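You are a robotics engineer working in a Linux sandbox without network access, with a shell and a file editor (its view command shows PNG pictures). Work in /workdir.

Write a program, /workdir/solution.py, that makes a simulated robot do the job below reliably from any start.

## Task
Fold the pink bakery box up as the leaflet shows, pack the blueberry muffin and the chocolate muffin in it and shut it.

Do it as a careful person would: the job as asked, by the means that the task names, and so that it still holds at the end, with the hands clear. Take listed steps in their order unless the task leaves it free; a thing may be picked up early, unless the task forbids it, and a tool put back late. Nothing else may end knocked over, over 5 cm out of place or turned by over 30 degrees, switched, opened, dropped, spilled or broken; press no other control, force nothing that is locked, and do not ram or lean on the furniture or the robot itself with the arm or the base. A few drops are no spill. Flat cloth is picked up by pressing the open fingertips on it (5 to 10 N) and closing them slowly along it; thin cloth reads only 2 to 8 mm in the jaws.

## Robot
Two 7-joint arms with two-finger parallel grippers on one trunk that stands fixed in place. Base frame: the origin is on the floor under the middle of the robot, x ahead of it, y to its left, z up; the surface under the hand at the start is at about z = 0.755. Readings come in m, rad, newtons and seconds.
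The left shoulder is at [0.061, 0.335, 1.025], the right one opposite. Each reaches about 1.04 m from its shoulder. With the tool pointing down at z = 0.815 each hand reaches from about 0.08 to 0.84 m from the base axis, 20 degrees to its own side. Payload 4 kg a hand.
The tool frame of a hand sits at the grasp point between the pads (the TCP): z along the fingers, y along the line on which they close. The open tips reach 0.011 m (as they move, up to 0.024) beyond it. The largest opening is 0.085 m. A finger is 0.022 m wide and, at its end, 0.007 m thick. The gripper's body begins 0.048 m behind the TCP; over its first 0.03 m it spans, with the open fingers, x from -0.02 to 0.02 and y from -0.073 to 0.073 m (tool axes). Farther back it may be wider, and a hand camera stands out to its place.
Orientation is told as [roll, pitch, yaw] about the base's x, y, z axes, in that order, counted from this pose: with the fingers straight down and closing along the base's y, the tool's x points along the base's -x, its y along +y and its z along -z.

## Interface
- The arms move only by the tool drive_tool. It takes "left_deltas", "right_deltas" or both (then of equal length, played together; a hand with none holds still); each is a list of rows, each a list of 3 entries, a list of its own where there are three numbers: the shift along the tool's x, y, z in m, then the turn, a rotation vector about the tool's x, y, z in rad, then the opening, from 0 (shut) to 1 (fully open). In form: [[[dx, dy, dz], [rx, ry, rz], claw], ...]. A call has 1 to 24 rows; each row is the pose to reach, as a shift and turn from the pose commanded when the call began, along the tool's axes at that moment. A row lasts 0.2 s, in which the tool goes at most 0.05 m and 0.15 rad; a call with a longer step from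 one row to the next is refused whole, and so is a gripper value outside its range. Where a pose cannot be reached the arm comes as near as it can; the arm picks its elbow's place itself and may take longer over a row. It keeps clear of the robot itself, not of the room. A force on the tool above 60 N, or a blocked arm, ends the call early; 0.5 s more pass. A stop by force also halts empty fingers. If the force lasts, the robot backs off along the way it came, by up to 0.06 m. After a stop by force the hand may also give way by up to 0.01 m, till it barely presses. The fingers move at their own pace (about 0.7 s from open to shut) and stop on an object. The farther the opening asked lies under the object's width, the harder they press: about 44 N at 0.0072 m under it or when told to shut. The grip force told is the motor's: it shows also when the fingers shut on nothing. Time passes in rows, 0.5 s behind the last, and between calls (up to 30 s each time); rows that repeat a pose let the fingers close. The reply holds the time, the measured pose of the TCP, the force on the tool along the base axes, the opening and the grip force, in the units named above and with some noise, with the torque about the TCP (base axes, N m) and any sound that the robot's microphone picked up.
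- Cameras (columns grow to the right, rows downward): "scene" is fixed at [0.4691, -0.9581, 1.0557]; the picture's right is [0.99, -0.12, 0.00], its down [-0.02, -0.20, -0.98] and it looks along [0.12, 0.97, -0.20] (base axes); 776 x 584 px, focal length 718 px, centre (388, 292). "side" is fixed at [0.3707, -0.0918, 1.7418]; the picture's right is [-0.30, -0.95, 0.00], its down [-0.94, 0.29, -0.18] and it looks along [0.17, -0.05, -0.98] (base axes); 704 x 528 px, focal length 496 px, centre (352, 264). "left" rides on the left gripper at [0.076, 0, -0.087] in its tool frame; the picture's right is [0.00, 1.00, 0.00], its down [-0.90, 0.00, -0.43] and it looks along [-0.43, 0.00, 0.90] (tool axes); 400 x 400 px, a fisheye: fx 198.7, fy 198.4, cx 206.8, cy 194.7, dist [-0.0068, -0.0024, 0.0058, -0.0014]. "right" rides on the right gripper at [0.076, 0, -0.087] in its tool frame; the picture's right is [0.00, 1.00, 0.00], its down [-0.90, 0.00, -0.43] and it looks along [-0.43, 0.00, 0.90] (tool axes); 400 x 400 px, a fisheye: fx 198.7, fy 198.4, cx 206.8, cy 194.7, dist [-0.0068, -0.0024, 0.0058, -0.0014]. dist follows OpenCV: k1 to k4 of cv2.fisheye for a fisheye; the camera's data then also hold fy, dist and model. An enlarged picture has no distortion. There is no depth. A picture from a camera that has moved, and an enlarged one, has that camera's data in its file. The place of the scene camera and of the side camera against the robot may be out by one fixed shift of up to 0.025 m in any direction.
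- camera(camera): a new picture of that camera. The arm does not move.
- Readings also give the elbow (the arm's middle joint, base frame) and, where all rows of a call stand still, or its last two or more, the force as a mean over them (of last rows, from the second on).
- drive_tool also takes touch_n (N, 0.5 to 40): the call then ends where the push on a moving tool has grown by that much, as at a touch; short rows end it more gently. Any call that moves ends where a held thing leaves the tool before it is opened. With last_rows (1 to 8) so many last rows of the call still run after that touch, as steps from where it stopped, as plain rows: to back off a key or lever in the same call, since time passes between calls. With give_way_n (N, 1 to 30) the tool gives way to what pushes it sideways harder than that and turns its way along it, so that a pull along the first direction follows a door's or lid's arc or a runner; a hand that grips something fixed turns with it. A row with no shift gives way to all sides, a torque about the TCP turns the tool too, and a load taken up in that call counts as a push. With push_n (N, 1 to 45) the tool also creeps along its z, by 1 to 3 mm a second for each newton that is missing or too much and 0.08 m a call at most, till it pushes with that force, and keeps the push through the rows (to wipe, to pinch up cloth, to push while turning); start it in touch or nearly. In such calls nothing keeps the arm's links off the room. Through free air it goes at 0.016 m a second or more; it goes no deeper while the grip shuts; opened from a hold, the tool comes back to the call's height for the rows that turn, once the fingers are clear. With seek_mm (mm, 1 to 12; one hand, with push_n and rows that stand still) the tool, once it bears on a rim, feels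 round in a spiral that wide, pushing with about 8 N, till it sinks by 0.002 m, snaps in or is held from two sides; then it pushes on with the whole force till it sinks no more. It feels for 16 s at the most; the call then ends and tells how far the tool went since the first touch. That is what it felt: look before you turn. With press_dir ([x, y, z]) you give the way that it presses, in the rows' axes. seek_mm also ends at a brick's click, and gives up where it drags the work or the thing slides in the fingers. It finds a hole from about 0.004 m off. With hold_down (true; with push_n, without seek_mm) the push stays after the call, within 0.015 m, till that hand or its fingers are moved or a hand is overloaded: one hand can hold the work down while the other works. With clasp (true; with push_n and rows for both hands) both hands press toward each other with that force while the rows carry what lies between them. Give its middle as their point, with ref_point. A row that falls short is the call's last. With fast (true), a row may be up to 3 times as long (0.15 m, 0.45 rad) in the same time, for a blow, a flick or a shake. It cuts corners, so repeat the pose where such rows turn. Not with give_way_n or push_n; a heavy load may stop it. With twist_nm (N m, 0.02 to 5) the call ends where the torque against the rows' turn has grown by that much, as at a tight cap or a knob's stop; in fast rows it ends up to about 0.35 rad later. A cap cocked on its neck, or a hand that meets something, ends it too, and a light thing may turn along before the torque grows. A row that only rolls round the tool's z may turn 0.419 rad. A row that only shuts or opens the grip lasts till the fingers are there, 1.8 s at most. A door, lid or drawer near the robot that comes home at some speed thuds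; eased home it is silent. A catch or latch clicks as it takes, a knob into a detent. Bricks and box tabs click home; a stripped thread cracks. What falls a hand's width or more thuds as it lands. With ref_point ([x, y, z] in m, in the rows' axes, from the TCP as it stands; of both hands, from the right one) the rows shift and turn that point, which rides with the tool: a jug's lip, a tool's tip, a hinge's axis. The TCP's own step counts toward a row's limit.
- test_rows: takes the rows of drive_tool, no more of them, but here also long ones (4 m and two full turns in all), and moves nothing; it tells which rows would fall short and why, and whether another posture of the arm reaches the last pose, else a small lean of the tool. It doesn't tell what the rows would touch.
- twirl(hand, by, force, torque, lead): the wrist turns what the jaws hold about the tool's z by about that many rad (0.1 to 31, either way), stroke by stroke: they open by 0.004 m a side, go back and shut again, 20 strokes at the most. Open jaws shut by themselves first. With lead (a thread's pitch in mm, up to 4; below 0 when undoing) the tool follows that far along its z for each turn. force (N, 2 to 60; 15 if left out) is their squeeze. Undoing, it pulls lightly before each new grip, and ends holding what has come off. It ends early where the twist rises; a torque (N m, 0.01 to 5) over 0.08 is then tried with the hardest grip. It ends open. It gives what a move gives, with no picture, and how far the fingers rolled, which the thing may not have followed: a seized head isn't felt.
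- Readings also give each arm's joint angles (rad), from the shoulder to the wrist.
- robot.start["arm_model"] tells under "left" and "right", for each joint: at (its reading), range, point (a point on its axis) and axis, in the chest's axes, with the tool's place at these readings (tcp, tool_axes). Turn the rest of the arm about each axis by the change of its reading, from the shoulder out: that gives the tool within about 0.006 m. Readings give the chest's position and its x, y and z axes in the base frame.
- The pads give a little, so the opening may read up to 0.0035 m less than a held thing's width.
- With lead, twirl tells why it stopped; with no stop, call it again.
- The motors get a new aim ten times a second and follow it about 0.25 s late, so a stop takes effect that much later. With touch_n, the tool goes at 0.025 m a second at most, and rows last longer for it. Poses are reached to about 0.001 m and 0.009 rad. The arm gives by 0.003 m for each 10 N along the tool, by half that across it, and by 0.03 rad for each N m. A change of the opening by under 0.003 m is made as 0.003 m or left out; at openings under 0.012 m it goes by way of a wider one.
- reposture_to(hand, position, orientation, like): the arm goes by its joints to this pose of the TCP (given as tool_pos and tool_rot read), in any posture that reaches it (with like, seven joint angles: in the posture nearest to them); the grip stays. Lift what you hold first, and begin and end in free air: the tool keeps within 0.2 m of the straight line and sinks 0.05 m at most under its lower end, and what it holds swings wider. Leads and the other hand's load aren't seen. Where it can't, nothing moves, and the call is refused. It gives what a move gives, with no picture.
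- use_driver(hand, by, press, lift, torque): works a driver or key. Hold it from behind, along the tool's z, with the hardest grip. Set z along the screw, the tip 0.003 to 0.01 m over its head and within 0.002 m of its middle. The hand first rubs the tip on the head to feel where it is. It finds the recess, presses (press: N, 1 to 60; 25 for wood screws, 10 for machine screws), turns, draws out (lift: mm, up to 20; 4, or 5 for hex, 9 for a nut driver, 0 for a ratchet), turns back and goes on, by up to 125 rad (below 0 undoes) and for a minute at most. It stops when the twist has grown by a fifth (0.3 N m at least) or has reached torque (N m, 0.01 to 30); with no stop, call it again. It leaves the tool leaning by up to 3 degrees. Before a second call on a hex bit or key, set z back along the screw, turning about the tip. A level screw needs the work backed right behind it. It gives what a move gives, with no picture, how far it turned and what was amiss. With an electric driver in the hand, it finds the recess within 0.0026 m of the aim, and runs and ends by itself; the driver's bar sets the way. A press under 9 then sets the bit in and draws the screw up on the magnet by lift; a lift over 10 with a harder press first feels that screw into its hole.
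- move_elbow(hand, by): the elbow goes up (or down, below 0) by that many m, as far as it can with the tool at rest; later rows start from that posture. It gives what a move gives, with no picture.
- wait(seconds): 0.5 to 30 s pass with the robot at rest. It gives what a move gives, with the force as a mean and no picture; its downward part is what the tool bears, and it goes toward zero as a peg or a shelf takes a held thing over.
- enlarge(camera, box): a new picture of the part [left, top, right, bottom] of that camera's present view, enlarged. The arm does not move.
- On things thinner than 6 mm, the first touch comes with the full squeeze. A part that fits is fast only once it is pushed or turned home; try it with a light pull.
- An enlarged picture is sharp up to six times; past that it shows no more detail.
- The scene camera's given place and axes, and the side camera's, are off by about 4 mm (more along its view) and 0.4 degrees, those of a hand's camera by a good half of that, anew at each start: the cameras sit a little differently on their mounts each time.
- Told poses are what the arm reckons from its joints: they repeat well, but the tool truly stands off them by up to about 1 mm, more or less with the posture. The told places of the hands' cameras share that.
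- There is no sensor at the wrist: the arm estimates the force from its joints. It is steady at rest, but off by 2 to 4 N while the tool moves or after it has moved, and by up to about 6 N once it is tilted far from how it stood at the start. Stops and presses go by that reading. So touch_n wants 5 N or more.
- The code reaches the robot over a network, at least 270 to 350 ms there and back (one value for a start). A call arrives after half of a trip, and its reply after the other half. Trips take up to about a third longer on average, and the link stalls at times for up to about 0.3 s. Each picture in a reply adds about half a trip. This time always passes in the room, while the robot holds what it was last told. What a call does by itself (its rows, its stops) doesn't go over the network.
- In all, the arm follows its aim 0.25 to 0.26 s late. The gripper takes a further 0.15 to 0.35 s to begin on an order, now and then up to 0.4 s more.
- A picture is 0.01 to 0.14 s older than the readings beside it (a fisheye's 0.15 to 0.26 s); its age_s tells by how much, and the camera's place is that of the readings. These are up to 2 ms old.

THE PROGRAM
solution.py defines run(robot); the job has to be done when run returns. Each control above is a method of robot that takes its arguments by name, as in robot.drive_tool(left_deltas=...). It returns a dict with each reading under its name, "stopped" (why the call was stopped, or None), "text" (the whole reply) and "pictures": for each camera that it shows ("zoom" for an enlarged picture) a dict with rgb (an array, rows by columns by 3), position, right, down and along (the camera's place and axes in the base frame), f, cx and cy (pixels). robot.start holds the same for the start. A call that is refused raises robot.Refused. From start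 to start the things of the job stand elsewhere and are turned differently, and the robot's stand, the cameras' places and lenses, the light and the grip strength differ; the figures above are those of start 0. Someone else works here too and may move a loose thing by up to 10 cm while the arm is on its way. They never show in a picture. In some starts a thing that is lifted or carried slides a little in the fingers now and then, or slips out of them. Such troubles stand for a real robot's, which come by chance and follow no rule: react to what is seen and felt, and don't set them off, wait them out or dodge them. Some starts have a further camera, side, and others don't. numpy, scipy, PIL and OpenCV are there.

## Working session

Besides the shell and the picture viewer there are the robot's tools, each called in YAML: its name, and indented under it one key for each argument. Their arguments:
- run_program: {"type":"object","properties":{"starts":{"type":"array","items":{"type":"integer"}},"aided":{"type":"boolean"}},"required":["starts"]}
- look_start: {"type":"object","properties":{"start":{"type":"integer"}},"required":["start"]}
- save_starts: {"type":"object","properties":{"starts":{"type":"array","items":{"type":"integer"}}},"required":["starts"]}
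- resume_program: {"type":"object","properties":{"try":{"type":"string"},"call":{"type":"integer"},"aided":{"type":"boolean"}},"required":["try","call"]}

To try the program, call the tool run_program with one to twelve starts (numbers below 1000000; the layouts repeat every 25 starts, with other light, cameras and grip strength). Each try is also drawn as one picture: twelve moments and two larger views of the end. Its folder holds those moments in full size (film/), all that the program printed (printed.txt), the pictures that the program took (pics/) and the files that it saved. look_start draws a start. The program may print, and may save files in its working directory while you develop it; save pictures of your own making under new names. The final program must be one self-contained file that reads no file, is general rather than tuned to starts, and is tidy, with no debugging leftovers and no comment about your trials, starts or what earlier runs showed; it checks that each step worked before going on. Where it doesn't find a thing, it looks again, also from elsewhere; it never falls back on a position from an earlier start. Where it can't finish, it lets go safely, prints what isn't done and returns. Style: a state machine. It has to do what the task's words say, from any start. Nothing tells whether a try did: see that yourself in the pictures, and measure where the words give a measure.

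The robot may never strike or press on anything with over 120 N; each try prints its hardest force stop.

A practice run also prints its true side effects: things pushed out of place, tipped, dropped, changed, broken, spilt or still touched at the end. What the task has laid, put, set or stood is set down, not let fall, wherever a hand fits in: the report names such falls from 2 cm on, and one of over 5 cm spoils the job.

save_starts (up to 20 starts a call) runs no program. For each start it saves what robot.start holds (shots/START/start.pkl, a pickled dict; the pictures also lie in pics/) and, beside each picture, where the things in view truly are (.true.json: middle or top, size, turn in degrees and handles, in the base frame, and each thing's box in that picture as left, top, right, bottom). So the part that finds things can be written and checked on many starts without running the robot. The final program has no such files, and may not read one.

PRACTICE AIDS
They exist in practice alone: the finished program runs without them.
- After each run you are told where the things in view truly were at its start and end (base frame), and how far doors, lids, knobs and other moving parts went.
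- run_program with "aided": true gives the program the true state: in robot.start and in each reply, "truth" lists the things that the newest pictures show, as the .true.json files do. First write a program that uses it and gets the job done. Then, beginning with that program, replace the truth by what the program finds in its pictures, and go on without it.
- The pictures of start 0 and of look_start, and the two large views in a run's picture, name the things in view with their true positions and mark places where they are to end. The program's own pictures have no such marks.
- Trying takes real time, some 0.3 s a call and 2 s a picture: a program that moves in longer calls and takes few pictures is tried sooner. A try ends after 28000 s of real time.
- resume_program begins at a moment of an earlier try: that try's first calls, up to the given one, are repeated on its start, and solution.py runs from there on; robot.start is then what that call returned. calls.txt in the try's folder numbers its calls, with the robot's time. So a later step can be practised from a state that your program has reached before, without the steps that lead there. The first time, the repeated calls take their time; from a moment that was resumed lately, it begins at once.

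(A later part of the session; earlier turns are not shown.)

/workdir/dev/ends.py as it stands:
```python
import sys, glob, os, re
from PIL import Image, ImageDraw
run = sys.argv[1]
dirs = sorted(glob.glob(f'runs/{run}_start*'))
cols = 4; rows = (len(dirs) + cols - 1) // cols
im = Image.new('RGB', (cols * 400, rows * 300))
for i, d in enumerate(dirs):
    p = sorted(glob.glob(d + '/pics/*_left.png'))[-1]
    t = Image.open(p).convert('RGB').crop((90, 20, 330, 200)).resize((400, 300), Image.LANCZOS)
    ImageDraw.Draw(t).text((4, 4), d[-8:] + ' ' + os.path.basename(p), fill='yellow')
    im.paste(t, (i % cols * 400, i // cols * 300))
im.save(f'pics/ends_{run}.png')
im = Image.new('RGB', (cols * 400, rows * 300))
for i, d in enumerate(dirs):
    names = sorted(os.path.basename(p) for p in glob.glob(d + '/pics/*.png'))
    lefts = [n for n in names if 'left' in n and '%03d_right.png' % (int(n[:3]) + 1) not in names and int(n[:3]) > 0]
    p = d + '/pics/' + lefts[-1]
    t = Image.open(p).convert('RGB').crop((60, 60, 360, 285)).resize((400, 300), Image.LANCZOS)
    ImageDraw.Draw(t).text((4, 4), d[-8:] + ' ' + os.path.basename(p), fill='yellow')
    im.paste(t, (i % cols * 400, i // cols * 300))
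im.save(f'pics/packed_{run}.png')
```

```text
truly, at the start (base frame, m): pink bakery box middle [0.46, -0.143, 0.756], turned -51.0 degrees; blueberry muffin middle [0.472, 0.162, 0.787], turned 116.0 degrees; pink bakery box inside top [0.463, -0.14, 0.757], turned -51.0 degrees; chocolate muffin middle [0.563, 0.205, 0.787], turned 156.0 degrees; muffin board middle [0.517, 0.183, 0.761], turned -64.0 degrees; pink bakery box front wall middle [0.402, -0.189, 0.756], turned to 0.0 degrees (shut 90.0, open 0.0); pink bakery box left lid wing middle [0.519, 0.02, 0.756], turned to 0.0 degrees (shut 90.0, open 0.0); pink bakery box right front ear middle [0.461, -0.26, 0.756], turned to -0.0 degrees (shut 90.0, open 0.0); pink bakery box left front ear middle [0.346, -0.116, 0.756], turned to -0.0 degrees (shut 90.0, open 0.0); pink bakery box right outer wall middle [0.527, -0.226, 0.756], turned to -0.0 degrees (shut 90.0, open 0.0); pink bakery box left outer wall middle [0.394, -0.059, 0.756], turned to -0.0 degrees (shut 90.0, open 0.0); pink bakery box back wall middle [0.519, -0.096, 0.756], turned to -0.0 degrees (shut 90.0, open 0.0); pink bakery box right wall top middle [0.548, -0.252, 0.756], turned to -0.0 degrees (shut 90.0, open 0.0); pink bakery box left back ear middle [0.459, -0.025, 0.756], turned to 0.0 degrees (shut 90.0, open 0.0); pink bakery box right back ear middle [0.575, -0.169, 0.756], turned to 0.0 degrees (shut 90.0, open 0.0); pink bakery box tuck flap middle [0.631, -0.007, 0.756], turned to -0.0 degrees (shut 90.0, open 0.0)
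truly, at the end (base frame, m): pink bakery box middle [0.414, -0.19, 0.756], turned -89.0 degrees; blueberry muffin middle [0.429, -0.219, 0.777], turned 48.0 degrees; pink bakery box inside top [0.418, -0.19, 0.757], turned -89.0 degrees; chocolate muffin middle [0.428, -0.161, 0.777], turned 82.0 degrees; pink bakery box right wall top middle [0.416, -0.264, 0.818], turned to 90.2 degrees (shut 90.0, open 0.0); pink bakery box left wall top middle [0.412, -0.117, 0.818], turned to 88.2 degrees (shut 90.0, open 0.0); pink bakery box right outer wall middle [0.416, -0.266, 0.787], turned to 89.6 degrees (shut 90.0, open 0.0); pink bakery box left outer wall middle [0.412, -0.114, 0.787], turned to 89.6 degrees (shut 90.0, open 0.0); pink bakery box right lid wing middle [0.417, -0.255, 0.794], turned to 96.3 degrees (shut 90.0, open 0.0); pink bakery box right inner wall middle [0.416, -0.261, 0.788], turned to 89.2 degrees (shut 90.0, open 0.0); pink bakery box left front ear middle [0.387, -0.117, 0.785], turned to 89.3 degrees (shut 90.0, open 0.0); pink bakery box left inner wall middle [0.412, -0.12, 0.788], turned to 91.1 degrees (shut 90.0, open 0.0); pink bakery box left lid wing middle [0.414, -0.126, 0.794], turned to 97.1 degrees (shut 90.0, open 0.0); pink bakery box left back ear middle [0.436, -0.116, 0.785], turned to 89.4 degrees (shut 90.0, open 0.0); pink bakery box right back ear middle [0.44, -0.263, 0.785], turned to 89.4 degrees (shut 90.0, open 0.0); muffin board middle [0.518, 0.183, 0.761], turned -64.0 degrees
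truly, parts that move: pink bakery box front wall turns from 90 (shut) to 0 (open) degrees: 0 at the start, 0 to 150.9 on the way, 89.6 at the end; pink bakery box left lid wing turns from 90 (shut) to 0 (open) degrees: 0 at the start, 0 to 164.8 on the way, 97.1 at the end; pink bakery box right front ear turns from 90 (shut) to 0 (open) degrees: -0 at the start, -29.5 to 155.1 on the way, 89.3 at the end; pink bakery box left front ear turns from 90 (shut) to 0 (open) degrees: -0 at the start, -29.5 to 151.7 on the way, 89.3 at the end; pink bakery box right outer wall turns from 90 (shut) to 0 (open) degrees: -0 at the start, -0 to 90.4 on the way, 89.6 at the end; pink bakery box left outer wall turns from 90 (shut) to 0 (open) degrees: -0 at the start, -0 to 90.4 on the way, 89.6 at the end; pink bakery box back wall turns from 90 (shut) to 0 (open) degrees: -0 at the start, -0 to 146.3 on the way, 91.2 at the end; pink bakery box right wall top turns from 90 (shut) to 0 (open) degrees: -0 at the start, -0 to 96.1 on the way, 90.2 at the end
done

start 311: the program ran to its end; ended at 560 s after 207 calls; force stops 0; side effects: none; picture: runs/080_start311/film.png
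truly, at the start (base frame, m): pink bakery box middle [0.492, -0.184, 0.756], turned -79.0 degrees; blueberry muffin middle [0.472, 0.19, 0.787], turned 81.0 degrees; pink bakery box inside top [0.496, -0.183, 0.757], turned -79.0 degrees; chocolate muffin middle [0.57, 0.174, 0.787], turned 121.0 degrees; pink bakery box right outer wall middle [0.513, -0.289, 0.756], turned to -0.0 degrees (shut 90.0, open 0.0); pink bakery box right front ear middle [0.439, -0.288, 0.756], turned to -0.0 degrees (shut 90.0, open 0.0); pink bakery box front wall middle [0.42, -0.198, 0.756], turned to 0.0 degrees (shut 90.0, open 0.0); pink bakery box right wall top middle [0.52, -0.321, 0.756], turned to -0.0 degrees (shut 90.0, open 0.0); pink bakery box right back ear middle [0.581, -0.26, 0.756], turned to 0.0 degrees (shut 90.0, open 0.0); muffin board middle [0.521, 0.182, 0.761], turned -99.0 degrees; pink bakery box back wall middle [0.566, -0.169, 0.756], turned to -0.0 degrees (shut 90.0, open 0.0); pink bakery box right inner wall middle [0.526, -0.353, 0.756], turned to -0.0 degrees (shut 90.0, open 0.0); pink bakery box left front ear middle [0.403, -0.107, 0.756], turned to -0.0 degrees (shut 90.0, open 0.0); pink bakery box left outer wall middle [0.472, -0.079, 0.756], turned to -0.0 degrees (shut 90.0, open 0.0); pink bakery box right lid wing middle [0.655, -0.244, 0.756], turned to 0.0 degrees (shut 90.0, open 0.0); pink bakery box left back ear middle [0.546, -0.079, 0.756], turned to 0.0 degrees (shut 90.0, open 0.0)
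truly, at the end (base frame, m): pink bakery box middle [0.413, -0.188, 0.756], turned -87.0 degrees; blueberry muffin middle [0.43, -0.217, 0.777], turned 14.0 degrees; pink bakery box inside top [0.417, -0.188, 0.757], turned -87.0 degrees; chocolate muffin middle [0.428, -0.157, 0.777], turned 49.0 degrees; pink bakery box right wall top middle [0.417, -0.262, 0.818], turned to 90.4 degrees (shut 90.0, open 0.0); pink bakery box left wall top middle [0.41, -0.115, 0.818], turned to 88.0 degrees (shut 90.0, open 0.0); pink bakery box right front ear middle [0.392, -0.263, 0.785], turned to 89.4 degrees (shut 90.0, open 0.0); pink bakery box right outer wall middle [0.417, -0.264, 0.787], turned to 89.6 degrees (shut 90.0, open 0.0); pink bakery box left outer wall middle [0.41, -0.112, 0.787], turned to 89.6 degrees (shut 90.0, open 0.0); pink bakery box left front ear middle [0.385, -0.116, 0.785], turned to 89.3 degrees (shut 90.0, open 0.0); pink bakery box left inner wall middle [0.41, -0.118, 0.788], turned to 91.3 degrees (shut 90.0, open 0.0); pink bakery box right inner wall middle [0.417, -0.259, 0.788], turned to 88.9 degrees (shut 90.0, open 0.0); pink bakery box left lid wing middle [0.412, -0.123, 0.793], turned to 95.5 degrees (shut 90.0, open 0.0); pink bakery box right lid wing middle [0.418, -0.253, 0.793], turned to 98.0 degrees (shut 90.0, open 0.0); pink bakery box left back ear middle [0.434, -0.114, 0.785], turned to 89.4 degrees (shut 90.0, open 0.0); muffin board middle [0.521, 0.182, 0.761], turned -99.0 degrees
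truly, parts that move: pink bakery box right outer wall turns from 90 (shut) to 0 (open) degrees: -0 at the start, -0 to 90.4 on the way, 89.6 at the end; pink bakery box right front ear turns from 90 (shut) to 0 (open) degrees: -0 at the start, -36.4 to 154.2 on the way, 89.4 at the end; pink bakery box front wall turns from 90 (shut) to 0 (open) degrees: 0 at the start, 0 to 152.3 on the way, 89.2 at the end; pink bakery box right wall top turns from 90 (shut) to 0 (open) degrees: -0 at the start, -0 to 92.9 on the way, 90.4 at the end; pink bakery box right back ear turns from 90 (shut) to 0 (open) degrees: 0 at the start, -16.8 to 154.4 on the way, 89.4 at the end; pink bakery box back wall turns from 90 (shut) to 0 (open) degrees: -0 at the start, -0 to 145.5 on the way, 91.2 at the end; pink bakery box right inner wall turns from 90 (shut) to 0 (open) degrees: -0 at the start, -0 to 107.9 on the way, 88.9 at the end; pink bakery box left front ear turns from 90 (shut) to 0 (open) degrees: -0 at the start, -36.4 to 152.6 on the way, 89.3 at the end
done
```

```bash
cd /workdir && ls && cmp solution.py final_080.py && ls runs/080_start302 && cat runs/080_start302/printed.txt && wc -l src/*.py && python3 dev/ends.py 080
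```

```text
__pycache__
ck_back.pkl
ck_drag.pkl
ck_ear.pkl
ck_end.pkl
ck_front.pkl
ck_hold.pkl
ck_pinch.pkl
ck_prelift.pkl
ck_release.pkl
ck_roll.pkl
ck_scoop.pkl
dev
edge.py
final_067.py
final_072.py
final_080.py
geo.py
lg.sh
mk.sh
mont.py
pics
rect0.py
runs
shots
show_true.py
solution.py
src
src_bak_049
src_bak_057
src_bak_059
src_bak_063
src_bak_065
src_bak_067
src_bak_069
src_bak_071
src_bak_080
start0
summ.py
t.py
top.py
top2.py
top3.py
calls.txt
film
film.png
pics
printed.txt
solution.py
fold_back: a hand fell short
retreat: a hand fell short
fold_back: a hand fell short
retreat: a hand fell short
fold_back: a hand fell short
retreat: a hand fell short
fold_back: a hand fell short
retreat: a hand fell short
fold_back: a hand fell short
retreat: a hand fell short
stand_back: a hand fell short
not done: the left wall has not clicked home; the right wall has not clicked home; the blueberry muffin is not packed; the chocolate muffin is not packed; the box is not shut; gave up at the step fold_back
  248 src/a_core.py
  450 src/b_eyes.py
  449 src/c_moves.py
  278 src/d_job.py
 1425 total
```

```bash
cd /workdir && cut -c1-220 runs/080_start302/calls.txt | tail -70
```

```text
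32 74.6 s drive_tool
33 76.9 s drive_tool
34 78.4 s reposture_to
35 78.8 s camera
36 79.3 s camera
37 84.4 s drive_tool
38 89.5 s drive_tool
39 93.3 s wait
40 97.3 s drive_tool
41 99.6 s drive_tool
42 102.6 s drive_tool
43 102.9 s camera
44 103.4 s camera
45 112.8 s drive_tool
46 115.6 s drive_tool
47 121.3 s drive_tool
48 126.1 s drive_tool
49 132.0 s wait
50 135.3 s drive_tool
51 137.8 s drive_tool
52 142.1 s drive_tool
53 142.4 s camera
54 142.9 s camera
55 151.1 s drive_tool
56 155.9 s drive_tool
57 162.8 s wait
58 165.4 s drive_tool
59 167.4 s drive_tool
60 170.7 s drive_tool
61 171.0 s camera
62 171.4 s camera
63 178.3 s drive_tool
64 182.7 s drive_tool
65 189.5 s wait
66 191.6 s drive_tool
67 196.2 s drive_tool
68 203.1 s wait
69 205.3 s drive_tool
70 207.5 s drive_tool
71 210.8 s drive_tool
72 211.1 s camera
73 211.6 s camera
74 226.4 s drive_tool
75 226.7 s camera
76 227.2 s camera
77 255.2 s drive_tool
78 257.7 s reposture_to
79 258.0 s camera
80 258.5 s camera
81 266.1 s drive_tool
82 267.2 s drive_tool
83 267.5 s camera
84 268.0 s camera
85 271.6 s drive_tool
86 272.6 s drive_tool
87 273.0 s camera
88 273.4 s camera
89 277.2 s drive_tool
90 278.4 s drive_tool
91 278.7 s camera
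92 279.2 s camera
93 282.7 s drive_tool
94 283.8 s drive_tool
95 284.1 s camera
96 284.6 s camera
97 288.5 s drive_tool
98 289.5 s drive_tool
99 289.9 s camera
100 290.4 s camera
101 295.3 s drive_tool
```

View /workdir/runs/080_start302/film.png

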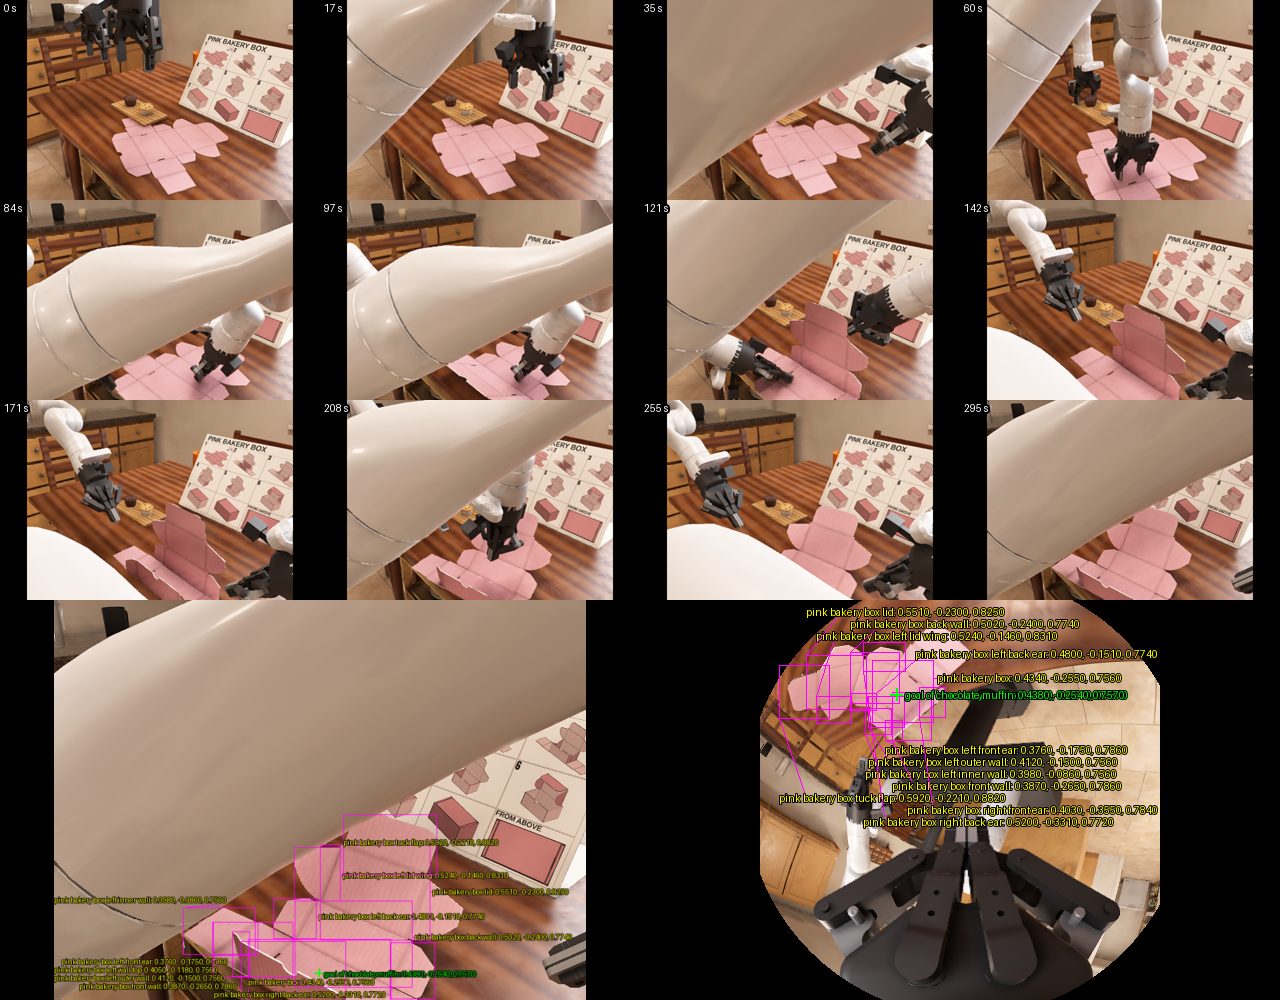

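```bash
cd /workdir && cat src/a_core.py src/d_job.py
```

```text
"""Folds the pink bakery box, packs the two muffins in it and shuts it.

Lengths are in mm and angles in degrees. The box's own axes are u (to its right), v (to its back) and
w (up), from the middle of its floor. A hand's poses are written for the right hand and mirrored for the
left one, so u always grows toward that hand's own side.
"""
import re
from collections import Counter, namedtuple

import cv2
import numpy as np
from scipy.spatial.transform import Rotation

TABLE = 755.0
LEFT, RIGHT = -1, 1
NAME = {LEFT: 'left', RIGHT: 'right'}
BOARD_TOP, CAP = 12, 26                     # heights of the board and of a muffin's widest part
TOPPLED = 73                                # how far a muffin on its side is tipped
OPEN = 85.3
SHOULDER = 60, 335, 1025                    # the left one
U, V, W = np.eye(3)
Pose = namedtuple('Pose', 'p R gap step', defaults=[45.0])


class Trouble(Exception):
    """A step did not go as planned."""


# ---------------------------------------------------------------- geometry

def sin(a):
    return np.sin(np.radians(a))


def cos(a):
    return np.cos(np.radians(a))


def rot(axis, degrees):
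    return Rotation.from_rotvec(np.radians(degrees) * np.asarray(axis, float)).as_matrix()


def turn(A, B):
    return Rotation.from_matrix(A.T @ B).as_rotvec()


def backward(a):
    """The direction that rises from the table toward the back by this angle."""
    return np.array([0, cos(a), sin(a)])


def outward(a):
    """The direction that rises from the table toward the side by this angle."""
    return np.array([cos(a), 0, sin(a)])


def arc(u, v, radius, first, last, count):
    return [(u + radius * cos(a), v + radius * sin(a)) for a in np.linspace(first, last, count)]


HALF = 0.8                                  # half the card's thickness
DEPTH, WIDTH, WALL, LID = 43.5, 75.8, 61.9, 84.6
Panel = namedtuple('Panel', 'parent crease axis outline')


def blank():
    """The flat blank: each panel's parent, a point and the direction of its crease, and its outline."""
    def whole(half):
        return half + [(-u, v) for u, v in half[::-1]]
    ear = [(73.5, 45.7), (108.5, 45.7), (112.7, 50), (112.7, 88), (88, 103.2), (73.5, 104.2)]
    wing = [(67.6, 107.5), (76, 108.7), (85, 111.7), (94, 116.7), (103, 123.7), (112, 132.7),
            (121.5, 143.5), (121.5, 166.5), (67.6, 185.5)]
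    panels = {
        'floor': Panel(None, (0, DEPTH), -U, whole([(WIDTH, -DEPTH), (WIDTH, DEPTH)])),
        'front': Panel('floor', (0, -DEPTH), -U, whole(arc(0, -105, 10.5, 75, 0, 4) + [(73.5, -105), (73.5, -DEPTH)])),
        'back': Panel('floor', (0, DEPTH), U, whole([(73.5, DEPTH), (73.5, 105.4)])),
        'lid': Panel('back', (0, 105.4), U, whole([(67.6, 105.4), (67.6, 190)])),
        'tuck': Panel('lid', (0, 190), U, whole([(63.5, 190)] + arc(43.5, 226, 20, 0, 90, 5)))}
    for side, name in NAME.items():
        for part, parent, outline in (
                (' front ear', 'front', [(u, -v) for u, v in ear[::-1]]),
                (' back ear', 'back', ear),
                (' wing', 'lid', wing),
                (' outer', 'floor', [(WIDTH, -44.5), (137.7, -44.5), (137.7, 44.5), (WIDTH, 44.5)]),
                (' top', name + ' outer', [(137.7, -41.5), (142.6, -41.3), (142.6, 41.3), (137.7, 41.5)]),
                (' inner', name + ' top', [(142.6, -41.3), (203.2, -38.4), (203.2, 38.4), (142.6, 41.3)])):
            panels[name + part] = Panel(parent, (side * outline[0][0], 0), -side * V,
                                        [(side * u, v) for u, v in outline[::side]])
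    return panels


PANELS = blank()


class Box:
    """Where the box stands and how far each crease is folded; the floor's and the back's count from the table."""

    def __init__(self, x, y, yaw, folds=None):
        self.x, self.y, self.yaw = x, y, yaw
        self.c, self.R = np.array([x, y, TABLE]), rot(W, yaw)
        self.folds = {**dict.fromkeys(PANELS, 0.0), **(folds or {})}

    def folded(self, folds):
        return Box(self.x, self.y, self.yaw, {**self.folds, **folds})

    def rolled(self, hand):
        outer, top, inner = (self.folds[NAME[hand] + part] for part in (' outer', ' top', ' inner'))
        return outer > 80 and top + inner > 165

    def point(self, uvw):
        return self.c + np.asarray(uvw, float) @ self.R.T

    def local(self, xyz):
        return (xyz - self.c) @ self.R

    def pose(self, hand, tip, R, gap=0, step=45.0):
        """The hand's pose with its fingertips at tip; step is the most that it goes in one row."""
        mirror = np.diag([hand, 1, 1])
        R = self.R @ mirror @ R @ np.diag([1, hand, 1])
        return Pose(self.point(mirror @ tip) - tip_length(gap) * R[:, 2], R, gap, step)

    def frames(self):
        """For each panel the turn and shift that take its points from the flat blank into the room."""
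        frames = {None: (self.R, self.c + HALF * W)}
        for name, panel in PANELS.items():
            R, shift = frames[panel.parent]
            angle = self.folds[name] + (self.folds['floor'] if name == 'back' else 0)
            fold, crease = rot(panel.axis, angle), np.array([*panel.crease, 0])
            frames[name] = R @ fold, shift + R @ (crease - fold @ crease)
        return frames


def tip_length(gap):
    """How far the fingertips reach beyond the grasp point at this opening."""
    return np.sqrt(57.5 ** 2 - (gap / 2 - 5.7) ** 2) - 33.6


def attitude(out=0, front=0, camera=180):
    """A hand that leans out to its side and to the front; its camera is outside at 0 and in front at 270."""
    return rot(U, front) @ rot(V, out) @ rot(W, camera) @ np.diag([1.0, -1, -1])


FINGER = np.array([(side * x, y, z) for x, y, z in ((11, 0, 0), (11, 7, 0), (7.5, 13.5, -6)) for side in (-1, 1)])


def clear_of(point, normal, R, sides=(-1, 1)):
    """Where the fingertip is when these fingers just bear on the panel through point."""
    corners = np.vstack([FINGER * (1, side, 1) for side in sides]) @ R.T
    return point + normal * (HALF - (corners @ normal).min())


# ---------------------------------------------------------------- the arms

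def blend(A, B, share, hand):
    """An attitude between A and B, rolling the way round that the wrist allows."""
    def split(R):
        axis = np.cross(-W, R[:, 2])
        size = np.linalg.norm(axis)
        tilt = axis * np.degrees(np.arctan2(size, -R[2, 2])) / max(size, 1e-9)
        x = rot(-tilt, 1) @ R[:, 0]
        low = 180 - 35 * hand
        return np.r_[tilt, (np.degrees(np.arctan2(x[1], x[0])) + low) % 360 - low]
    mix = split(A) + share * (split(B) - split(A))
    return rot(mix[:3], 1) @ attitude(camera=mix[3])


class Arms:
    """Drives both hands through lists of poses and keeps the newest readings."""

    def __init__(self, robot):
        self.robot, self.reply, self.clicked = robot, robot.start, False
        self.aim = {hand: self.measured(hand) for hand in NAME}

    def read(self, hand, what):
        return np.array(self.reply[NAME[hand] + '_' + what])

    def measured(self, hand):
        R = Rotation.from_euler('xyz', self.read(hand, 'tool_rot')).as_matrix() @ attitude()
        return Pose(1000 * self.read(hand, 'tool_pos'), R, min(OPEN, 1000 * float(self.read(hand, 'width'))))

    def call(self, name, **arguments):
        try:
            reply = getattr(self.robot, name)(**arguments)
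        except self.robot.Refused as refusal:
            raise Trouble(str(refusal))
        self.reply = {**self.reply, **reply}
        self.clicked |= bool(re.search('heard:.*click', reply['text']))
        return reply

    def reposture(self, hand, pose, joints):
        angles = Rotation.from_matrix(pose.R @ attitude().T).as_euler('xyz')
        stopped = self.call('reposture_to', hand=NAME[hand], position=(pose.p / 1000).tolist(),
                            orientation=angles.tolist(), like=joints)['stopped']
        self.aim[hand] = self.measured(hand) if stopped else pose._replace(gap=self.aim[hand].gap)

    def rows(self, ways):
        """Cuts the ways into rows, so that both hands reach their n-th poses together."""
        rows = {hand: [] for hand in ways}
        here = {hand: self.aim[hand] for hand in ways}
        for i in range(max(map(len, ways.values()))):
            goal = {hand: way[min(i, len(way) - 1)] for hand, way in ways.items()}
            count = 1
            for hand, b in goal.items():
                a = here[hand]
                turns = [blend(a.R, b.R, f, hand) for f in np.linspace(0, 1, 9)]
                angle = 8 * max(np.linalg.norm(turn(P, Q)) for P, Q in zip(turns, turns[1:]))
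                count = max(count, np.linalg.norm(b.p - a.p) / b.step, angle / 0.14, abs(b.gap - a.gap) / 25)
            count = int(np.ceil(count))
            for hand, b in goal.items():
                a = here[hand]
                rows[hand] += [Pose(a.p + f * (b.p - a.p), blend(a.R, b.R, f, hand), a.gap + f * (b.gap - a.gap))
                               for f in np.arange(1, count + 1) / count]
            here = goal
        return rows

    def go(self, ways, check=None, **options):
        """Plays the ways; a hand that is stopped or falls short raises Trouble. A lost hold calls check and goes on."""
        rows = self.rows({hand: way if isinstance(way, list) else [way] for hand, way in ways.items()})
        while any(rows.values()):
            deltas = {}
            for hand, way in rows.items():
                a = self.aim[hand]
                deltas[NAME[hand] + '_deltas'] = [
                    [(a.R.T @ (b.p - a.p) / 1000).tolist(), turn(a.R, b.R).tolist(), float(np.clip(b.gap / OPEN, 0, 1))]
                    for b in way[:24]]
            reply = self.call('drive_tool', **deltas, **options)
            row = re.search(r'stopped in row (\d+)', reply['text'])
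            done = int(row.group(1)) if row else 24
            reached = {hand: way[:done][-1] for hand, way in rows.items()}
            for hand, pose in reached.items():
                here = self.measured(hand)
                short = NAME[hand] + ' hand out of reach' in reply['text'] and np.linalg.norm(here.p - pose.p) > 2
                self.aim[hand] = here._replace(gap=pose.gap) if reply['stopped'] or short else pose
            if reply['stopped'] and 'left the tool' not in reply['stopped']:
                raise Trouble(reply['stopped'])
            if reply['stopped']:
                if check:
                    check()
                rows = self.rows({hand: way[done - 1:] if done < len(way) else way[-1:] for hand, way in rows.items()})
            elif any(np.linalg.norm(self.aim[hand].p - pose.p) > 12 for hand, pose in reached.items()):
                raise Trouble('a hand fell short')
            else:
                rows = {hand: way[24:] for hand, way in rows.items()}

    def grip(self, hand, gap):
        """Moves only the fingers, waits for them and tells the opening that they reach."""
        self.go({hand: [self.aim[hand]._replace(gap=gap)] * 4})
        return self.measured(hand).gap


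# ---------------------------------------------------------------- the job

MUFFINS = 'blueberry muffin', 'chocolate muffin'
SURVEY = {LEFT: ((540, 120, 1010), [-0.14, 0.85, -1.28, 1.22, 0.8, 1.6, 2.17]),
          RIGHT: ((540, -300, 1010), [-0.59, 0.8, -1.36, 1.38, 0.78, 1.55, 2.45])}
SURVEY_SHIFTS = (0, 0, 0), (-70, -40, 40), (60, 40, 0), (-120, 0, 80), (0, -80, 60), (0, 0, 100)
LOOKOUTS = (85, 200), (85, 100), (85, 290), (190, 150), (40, 30), (40, -40)      # from the table's edge, and y
ENDS = {-1: ' front ear', 1: ' back ear'}
BOARD = 110, 55                             # half the length and width of the board that the muffins stand on
ATTEMPTS = 6


def board_under(muffins):
    """The board, whose u runs along the row of muffins toward the robot's right."""
    a, b = sorted(muffins.values(), key=lambda muffin: -muffin[1])
    return Box(*(a + b)[:2] / 2, np.degrees(np.arctan2(b[1] - a[1], b[0] - a[0])))


def clearance(box, board):
    """How far the flat blank lies from the board; below 0 where the board lies on it."""
    beyond = np.abs(board.local(box.point(RIM))[:, :2]) - BOARD
    return (np.linalg.norm(np.maximum(beyond, 0), axis=1) + np.minimum(beyond.max(1), 0)).min()


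class Job:
    """A state machine: after each state it looks, and goes on with the first part of the job that is not done."""

    def __init__(self, robot):
        self.arms = Arms(robot)
        self.hands, self.eyes = Hands(self.arms), Eyes(self.arms)
        self.edge, self.slope, self.goal, self.lost = None, None, None, False
        self.muffins, self.homes, self.toppled, self.packed, self.latched = {}, {}, {}, {}, set()
        self.expected, self.attempts = {}, Counter()

    def run(self):
        state = self.next_state()
        while state and self.attempts[state] < ATTEMPTS:
            self.attempts[state] += 1
            if not self.attempt(getattr(self, state[0]), *state[1:]):
                self.attempt(self.hands.retreat)
            if self.goal:
                self.look()
            state = self.next_state()
        if self.goal:
            self.attempt(self.hands.stand_back)
        self.report(state)

    def report(self, state):
        undone = [f'the {NAME[hand]} wall has not clicked home' for hand in NAME if hand not in self.latched]
        undone += [f'the {name} is not packed' for name in MUFFINS if name not in self.packed]
        if state:
            undone.append('the box is not shut; gave up at the step ' + state[0])
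        print('not done: ' + '; '.join(undone) if undone else 'done')

    def attempt(self, step, *arguments):
        try:
            step(*arguments)
            return True
        except Trouble as trouble:
            print(step.__name__ + ':', trouble)
            return False

    def look(self):
        box = self.eyes.track(self.hands.box, self.expected)
        self.lost = box is None
        if box:
            self.hands.box, self.expected = box, {}

    def missing(self):
        return [name for name in MUFFINS if name not in {**self.muffins, **self.toppled, **self.packed}]

    def next_state(self):
        if not self.goal:
            return 'survey',
        if self.lost:
            return 'look_again',
        box = self.hands.box
        folds, begun = box.folds, any(map(box.rolled, NAME))
        if not begun and folds['floor'] + folds['back'] < 10:
            if not self.attempts['place',] and clearance(box, board_under(self.muffins)) < 0:
                return 'pull_free',
            astray = np.abs([box.x - self.goal.x, box.y - self.goal.y, box.yaw - self.goal.yaw]) > (8, 20, 5)
            return ('place',) if astray.any() else ('lift_lid',)
        if not begun and folds['back'] < 52:
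            return 'fold_back',
        if not begun and folds['front'] < 65:
            return 'fold_front',
        for hand in (LEFT, RIGHT):
            if not box.rolled(hand) and any(folds[NAME[hand] + ear] < 75 for ear in ENDS.values()):
                return 'fold_ears', hand
        if not begun and folds['back'] > 70 and self.attempts['lean_back',] < 2:
            return 'lean_back',
        for hand in (RIGHT, LEFT):
            if not box.rolled(hand):
                return 'fold_side', hand
            if hand not in self.latched and self.attempts['latch', hand] < 3:
                return 'latch', hand
        if self.missing():
            return 'seek',
        if self.toppled:
            return 'stand_up', min(self.toppled)
        waiting = [name for name in MUFFINS if name not in self.packed]
        if waiting:
            return 'pack', min(waiting, key=lambda name: np.linalg.norm(self.muffins[name] - box.c))
        if folds['lid'] < 60:
            if folds['tuck'] < 45 or folds['left wing'] < 85:
                return 'fold_far_flaps',
            return ('fold_near_wing',) if folds['right wing'] < 85 else ('shut',)
        if folds['lid'] < 80 or folds['front'] < 85 or not self.eyes.lid_flush(box):
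            return 'press_home',

    def survey(self):
        """Finds the blank and the muffins, and picks a free place at the table's edge to work at."""
        shift = SURVEY_SHIFTS[self.attempts['survey',] - 1]
        for hand, (place, joints) in SURVEY.items():
            self.arms.reposture(hand, Pose(np.add(place, shift), attitude(), OPEN), joints)
        box, (self.edge, self.slope) = self.eyes.find_blank()
        self.search_table()
        self.homes = dict(self.muffins)
        beside_board = min(muffin[1] for muffin in self.muffins.values()) - 330
        self.hands.box, self.goal = box, self.at_edge(min(-190, beside_board), 715)
        self.hands.stand_back()

    def at_edge(self, y, reach):
        """The box square to the table's edge at this y, or as near to it as this reach of the left arm allows."""
        y = max(y, 300 - np.sqrt(reach ** 2 - (self.edge + 20) ** 2))
        return Box(self.edge + self.slope * y + 78, y, -90 - np.degrees(self.slope))

    def view_from(self, spot, height):
        self.hands.hover(spot, height)
        return self.eyes.view(LEFT)

    def search_table(self):
        """Looks from one place after another; a muffin is found once a second look, aimed at it, agrees."""
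        for ahead, y in LOOKOUTS:
            if not self.missing():
                return
            first = self.view_from(np.array([self.edge + ahead, y, TABLE]), 200)
            for name in self.missing():
                score, guess = find_muffin(first, name, (self.edge + 220, y), 200, BOARD_TOP)
                if score > CLEAR:
                    foot = cross_check([first, self.view_from(guess + (-50, 40, 0), 200)], name, guess, 40)
                    if foot is not None:
                        self.muffins[name] = foot
        if self.missing():
            raise Trouble('not in sight: ' + ', '.join(self.missing()))

    def search_way(self, name):
        """Looks along the way from the box to where the muffin stood, for one that has fallen on its side."""
        board, start, end = board_under(self.homes), self.hands.box.point((-130, 15, 0)), self.homes[name]
        for spot in np.linspace(start, end, 2 + int(np.linalg.norm(end - start) / 120)):
            score, guess, _ = find_toppled(self.view_from(spot + (-50, 40, 0), 200), name, spot, 100, BOARD_TOP / 2)
            if score > FAINT:
                view, height = self.view_from(guess, 200), BOARD_TOP * all(np.abs(board.local(guess)[:2]) < BOARD)
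                score, place, heading = find_toppled(view, name, guess, 25, height)
                standing = find_muffin(view, name, place, 10, height)[0] > 0.5
                if score > FAINT and np.linalg.norm((place - guess)[:2]) < 10 and not standing:
                    self.toppled[name] = place, heading
                    return

    def look_again(self):
        """Looks at the box from higher up, with all its creases in doubt."""
        self.hands.stand_back()
        self.expected = {**self.hands.box.folds, **self.expected}
        self.look()
        self.hands.park()

    def pull_free(self):
        box, board = self.hands.box, board_under(self.muffins)
        away, distance = unit(box.c - board.c)[:2], 20
        while clearance(Box(*box.c[:2] + distance * away, box.yaw), board) < 20:
            distance += 5
        end = max((board.point((u, 0, 0)) for u in (-88, 88)), key=lambda point: np.linalg.norm(point - box.c))
        self.hands.pull_free(Box(*end[:2], board.yaw), distance * away)

    def place(self):
        self.hands.slide(self.goal)

    def lift_lid(self):
        self.expected = {'floor': 31, 'back': 0}
        self.hands.lift_lid()

    def fold_back(self):
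        self.expected = {'floor': 0, 'back': 84, 'left back ear': -6, 'right back ear': -6}
        self.hands.fold_back()

    def fold_front(self):
        self.expected = {'front': 86, 'left front ear': -11, 'right front ear': -11}
        self.hands.fold_front()

    def fold_ears(self, hand):
        ends = [end for end, ear in ENDS.items() if self.hands.box.folds[NAME[hand] + ear] < 75]
        self.expected = {NAME[hand] + ENDS[end]: 92 for end in ends}
        self.hands.fold_ears(hand, ends)

    def lean_back(self):
        self.expected = {'back': 63}
        self.hands.lean_back()

    def fold_side(self, hand):
        self.listen(self.hands.fold_side, hand)

    def latch(self, hand):
        self.listen(self.hands.latch, hand)

    def listen(self, move, hand):
        """Plays a move that ends with a side wall's tab clicking home."""
        self.expected = {'front': 90, **{NAME[hand] + part: 90 for part in (' outer', ' top', ' inner')}}
        self.arms.clicked = False
        try:
            move(hand)
        finally:
            if self.arms.clicked:
                self.latched.add(hand)
                self.hands.box, self.expected = self.hands.box.folded(self.expected), {}

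    def pack(self, name):
        """Looks at the muffin from two places close by and puts it in the free half of the box."""
        guess = self.muffins.pop(name)
        first = self.view_from(guess + 70 * V, 120)
        score, guess = find_muffin(first, name, guess, 120, guess[2] - TABLE)
        if score < CLEAR:
            raise Trouble('the muffin is no longer there')
        foot = cross_check([first, self.view_from(guess, 85)], name, guess, 30)
        if foot is None:
            raise Trouble('the muffin is no longer there')
        self.hands.pack(foot, -29 * np.sign(sum(self.packed.values())) or 29)

    def stand_up(self, name):
        """Stands a toppled muffin up on the nearest free one of the places where the two stood."""
        muffin, heading = self.toppled.pop(name)
        spot = min(self.homes.values(), key=lambda home: (
            any(np.linalg.norm(home - other) < 70 for other in self.muffins.values()), np.linalg.norm(home - SHOULDER)))
        self.hands.stand_up(muffin, heading, spot)
        self.hands.park()
        self.muffins[name] = spot

    def seek(self):
        """Sees which muffins are in the box, and searches the table for any other whose place is not known."""
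        box, self.packed = self.hands.box, {}
        for u in (40, 65):
            self.hands.peer(u)
            view = self.eyes.view(LEFT)
            for finder, least in ((find_muffin, CLEAR), (find_toppled, FAINT)):
                for name in self.missing():
                    score, foot = finder(view, name, box.c, 52, 2 * HALF)[:2]
                    if score > least and abs(box.local(foot)[1]) < DEPTH:
                        self.packed[name] = box.local(foot)[0]
            if not self.missing():
                break
        self.hands.park()
        for name in self.missing():
            self.search_way(name)
        self.search_table()
        self.hands.park()
        del self.attempts['seek',]

    def fold_far_flaps(self):
        self.expected = {'back': 88, 'lid': 4, 'tuck': 65, 'left wing': 96}
        self.hands.fold_far_flaps(self.at_edge(self.goal.y, 685))

    def fold_near_wing(self):
        self.expected = {'tuck': self.hands.box.folds['tuck'], 'right wing': 96}
        self.hands.fold_near_wing()

    def shut(self):
        self.expected = {'back': 90, 'lid': 91, 'tuck': 88, 'front': 88}
        self.hands.shut()

    def press_home(self):
        self.expected = {'lid': 91, 'front': 88}
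        self.hands.press_home()


def run(robot):
    Job(robot).run()
```

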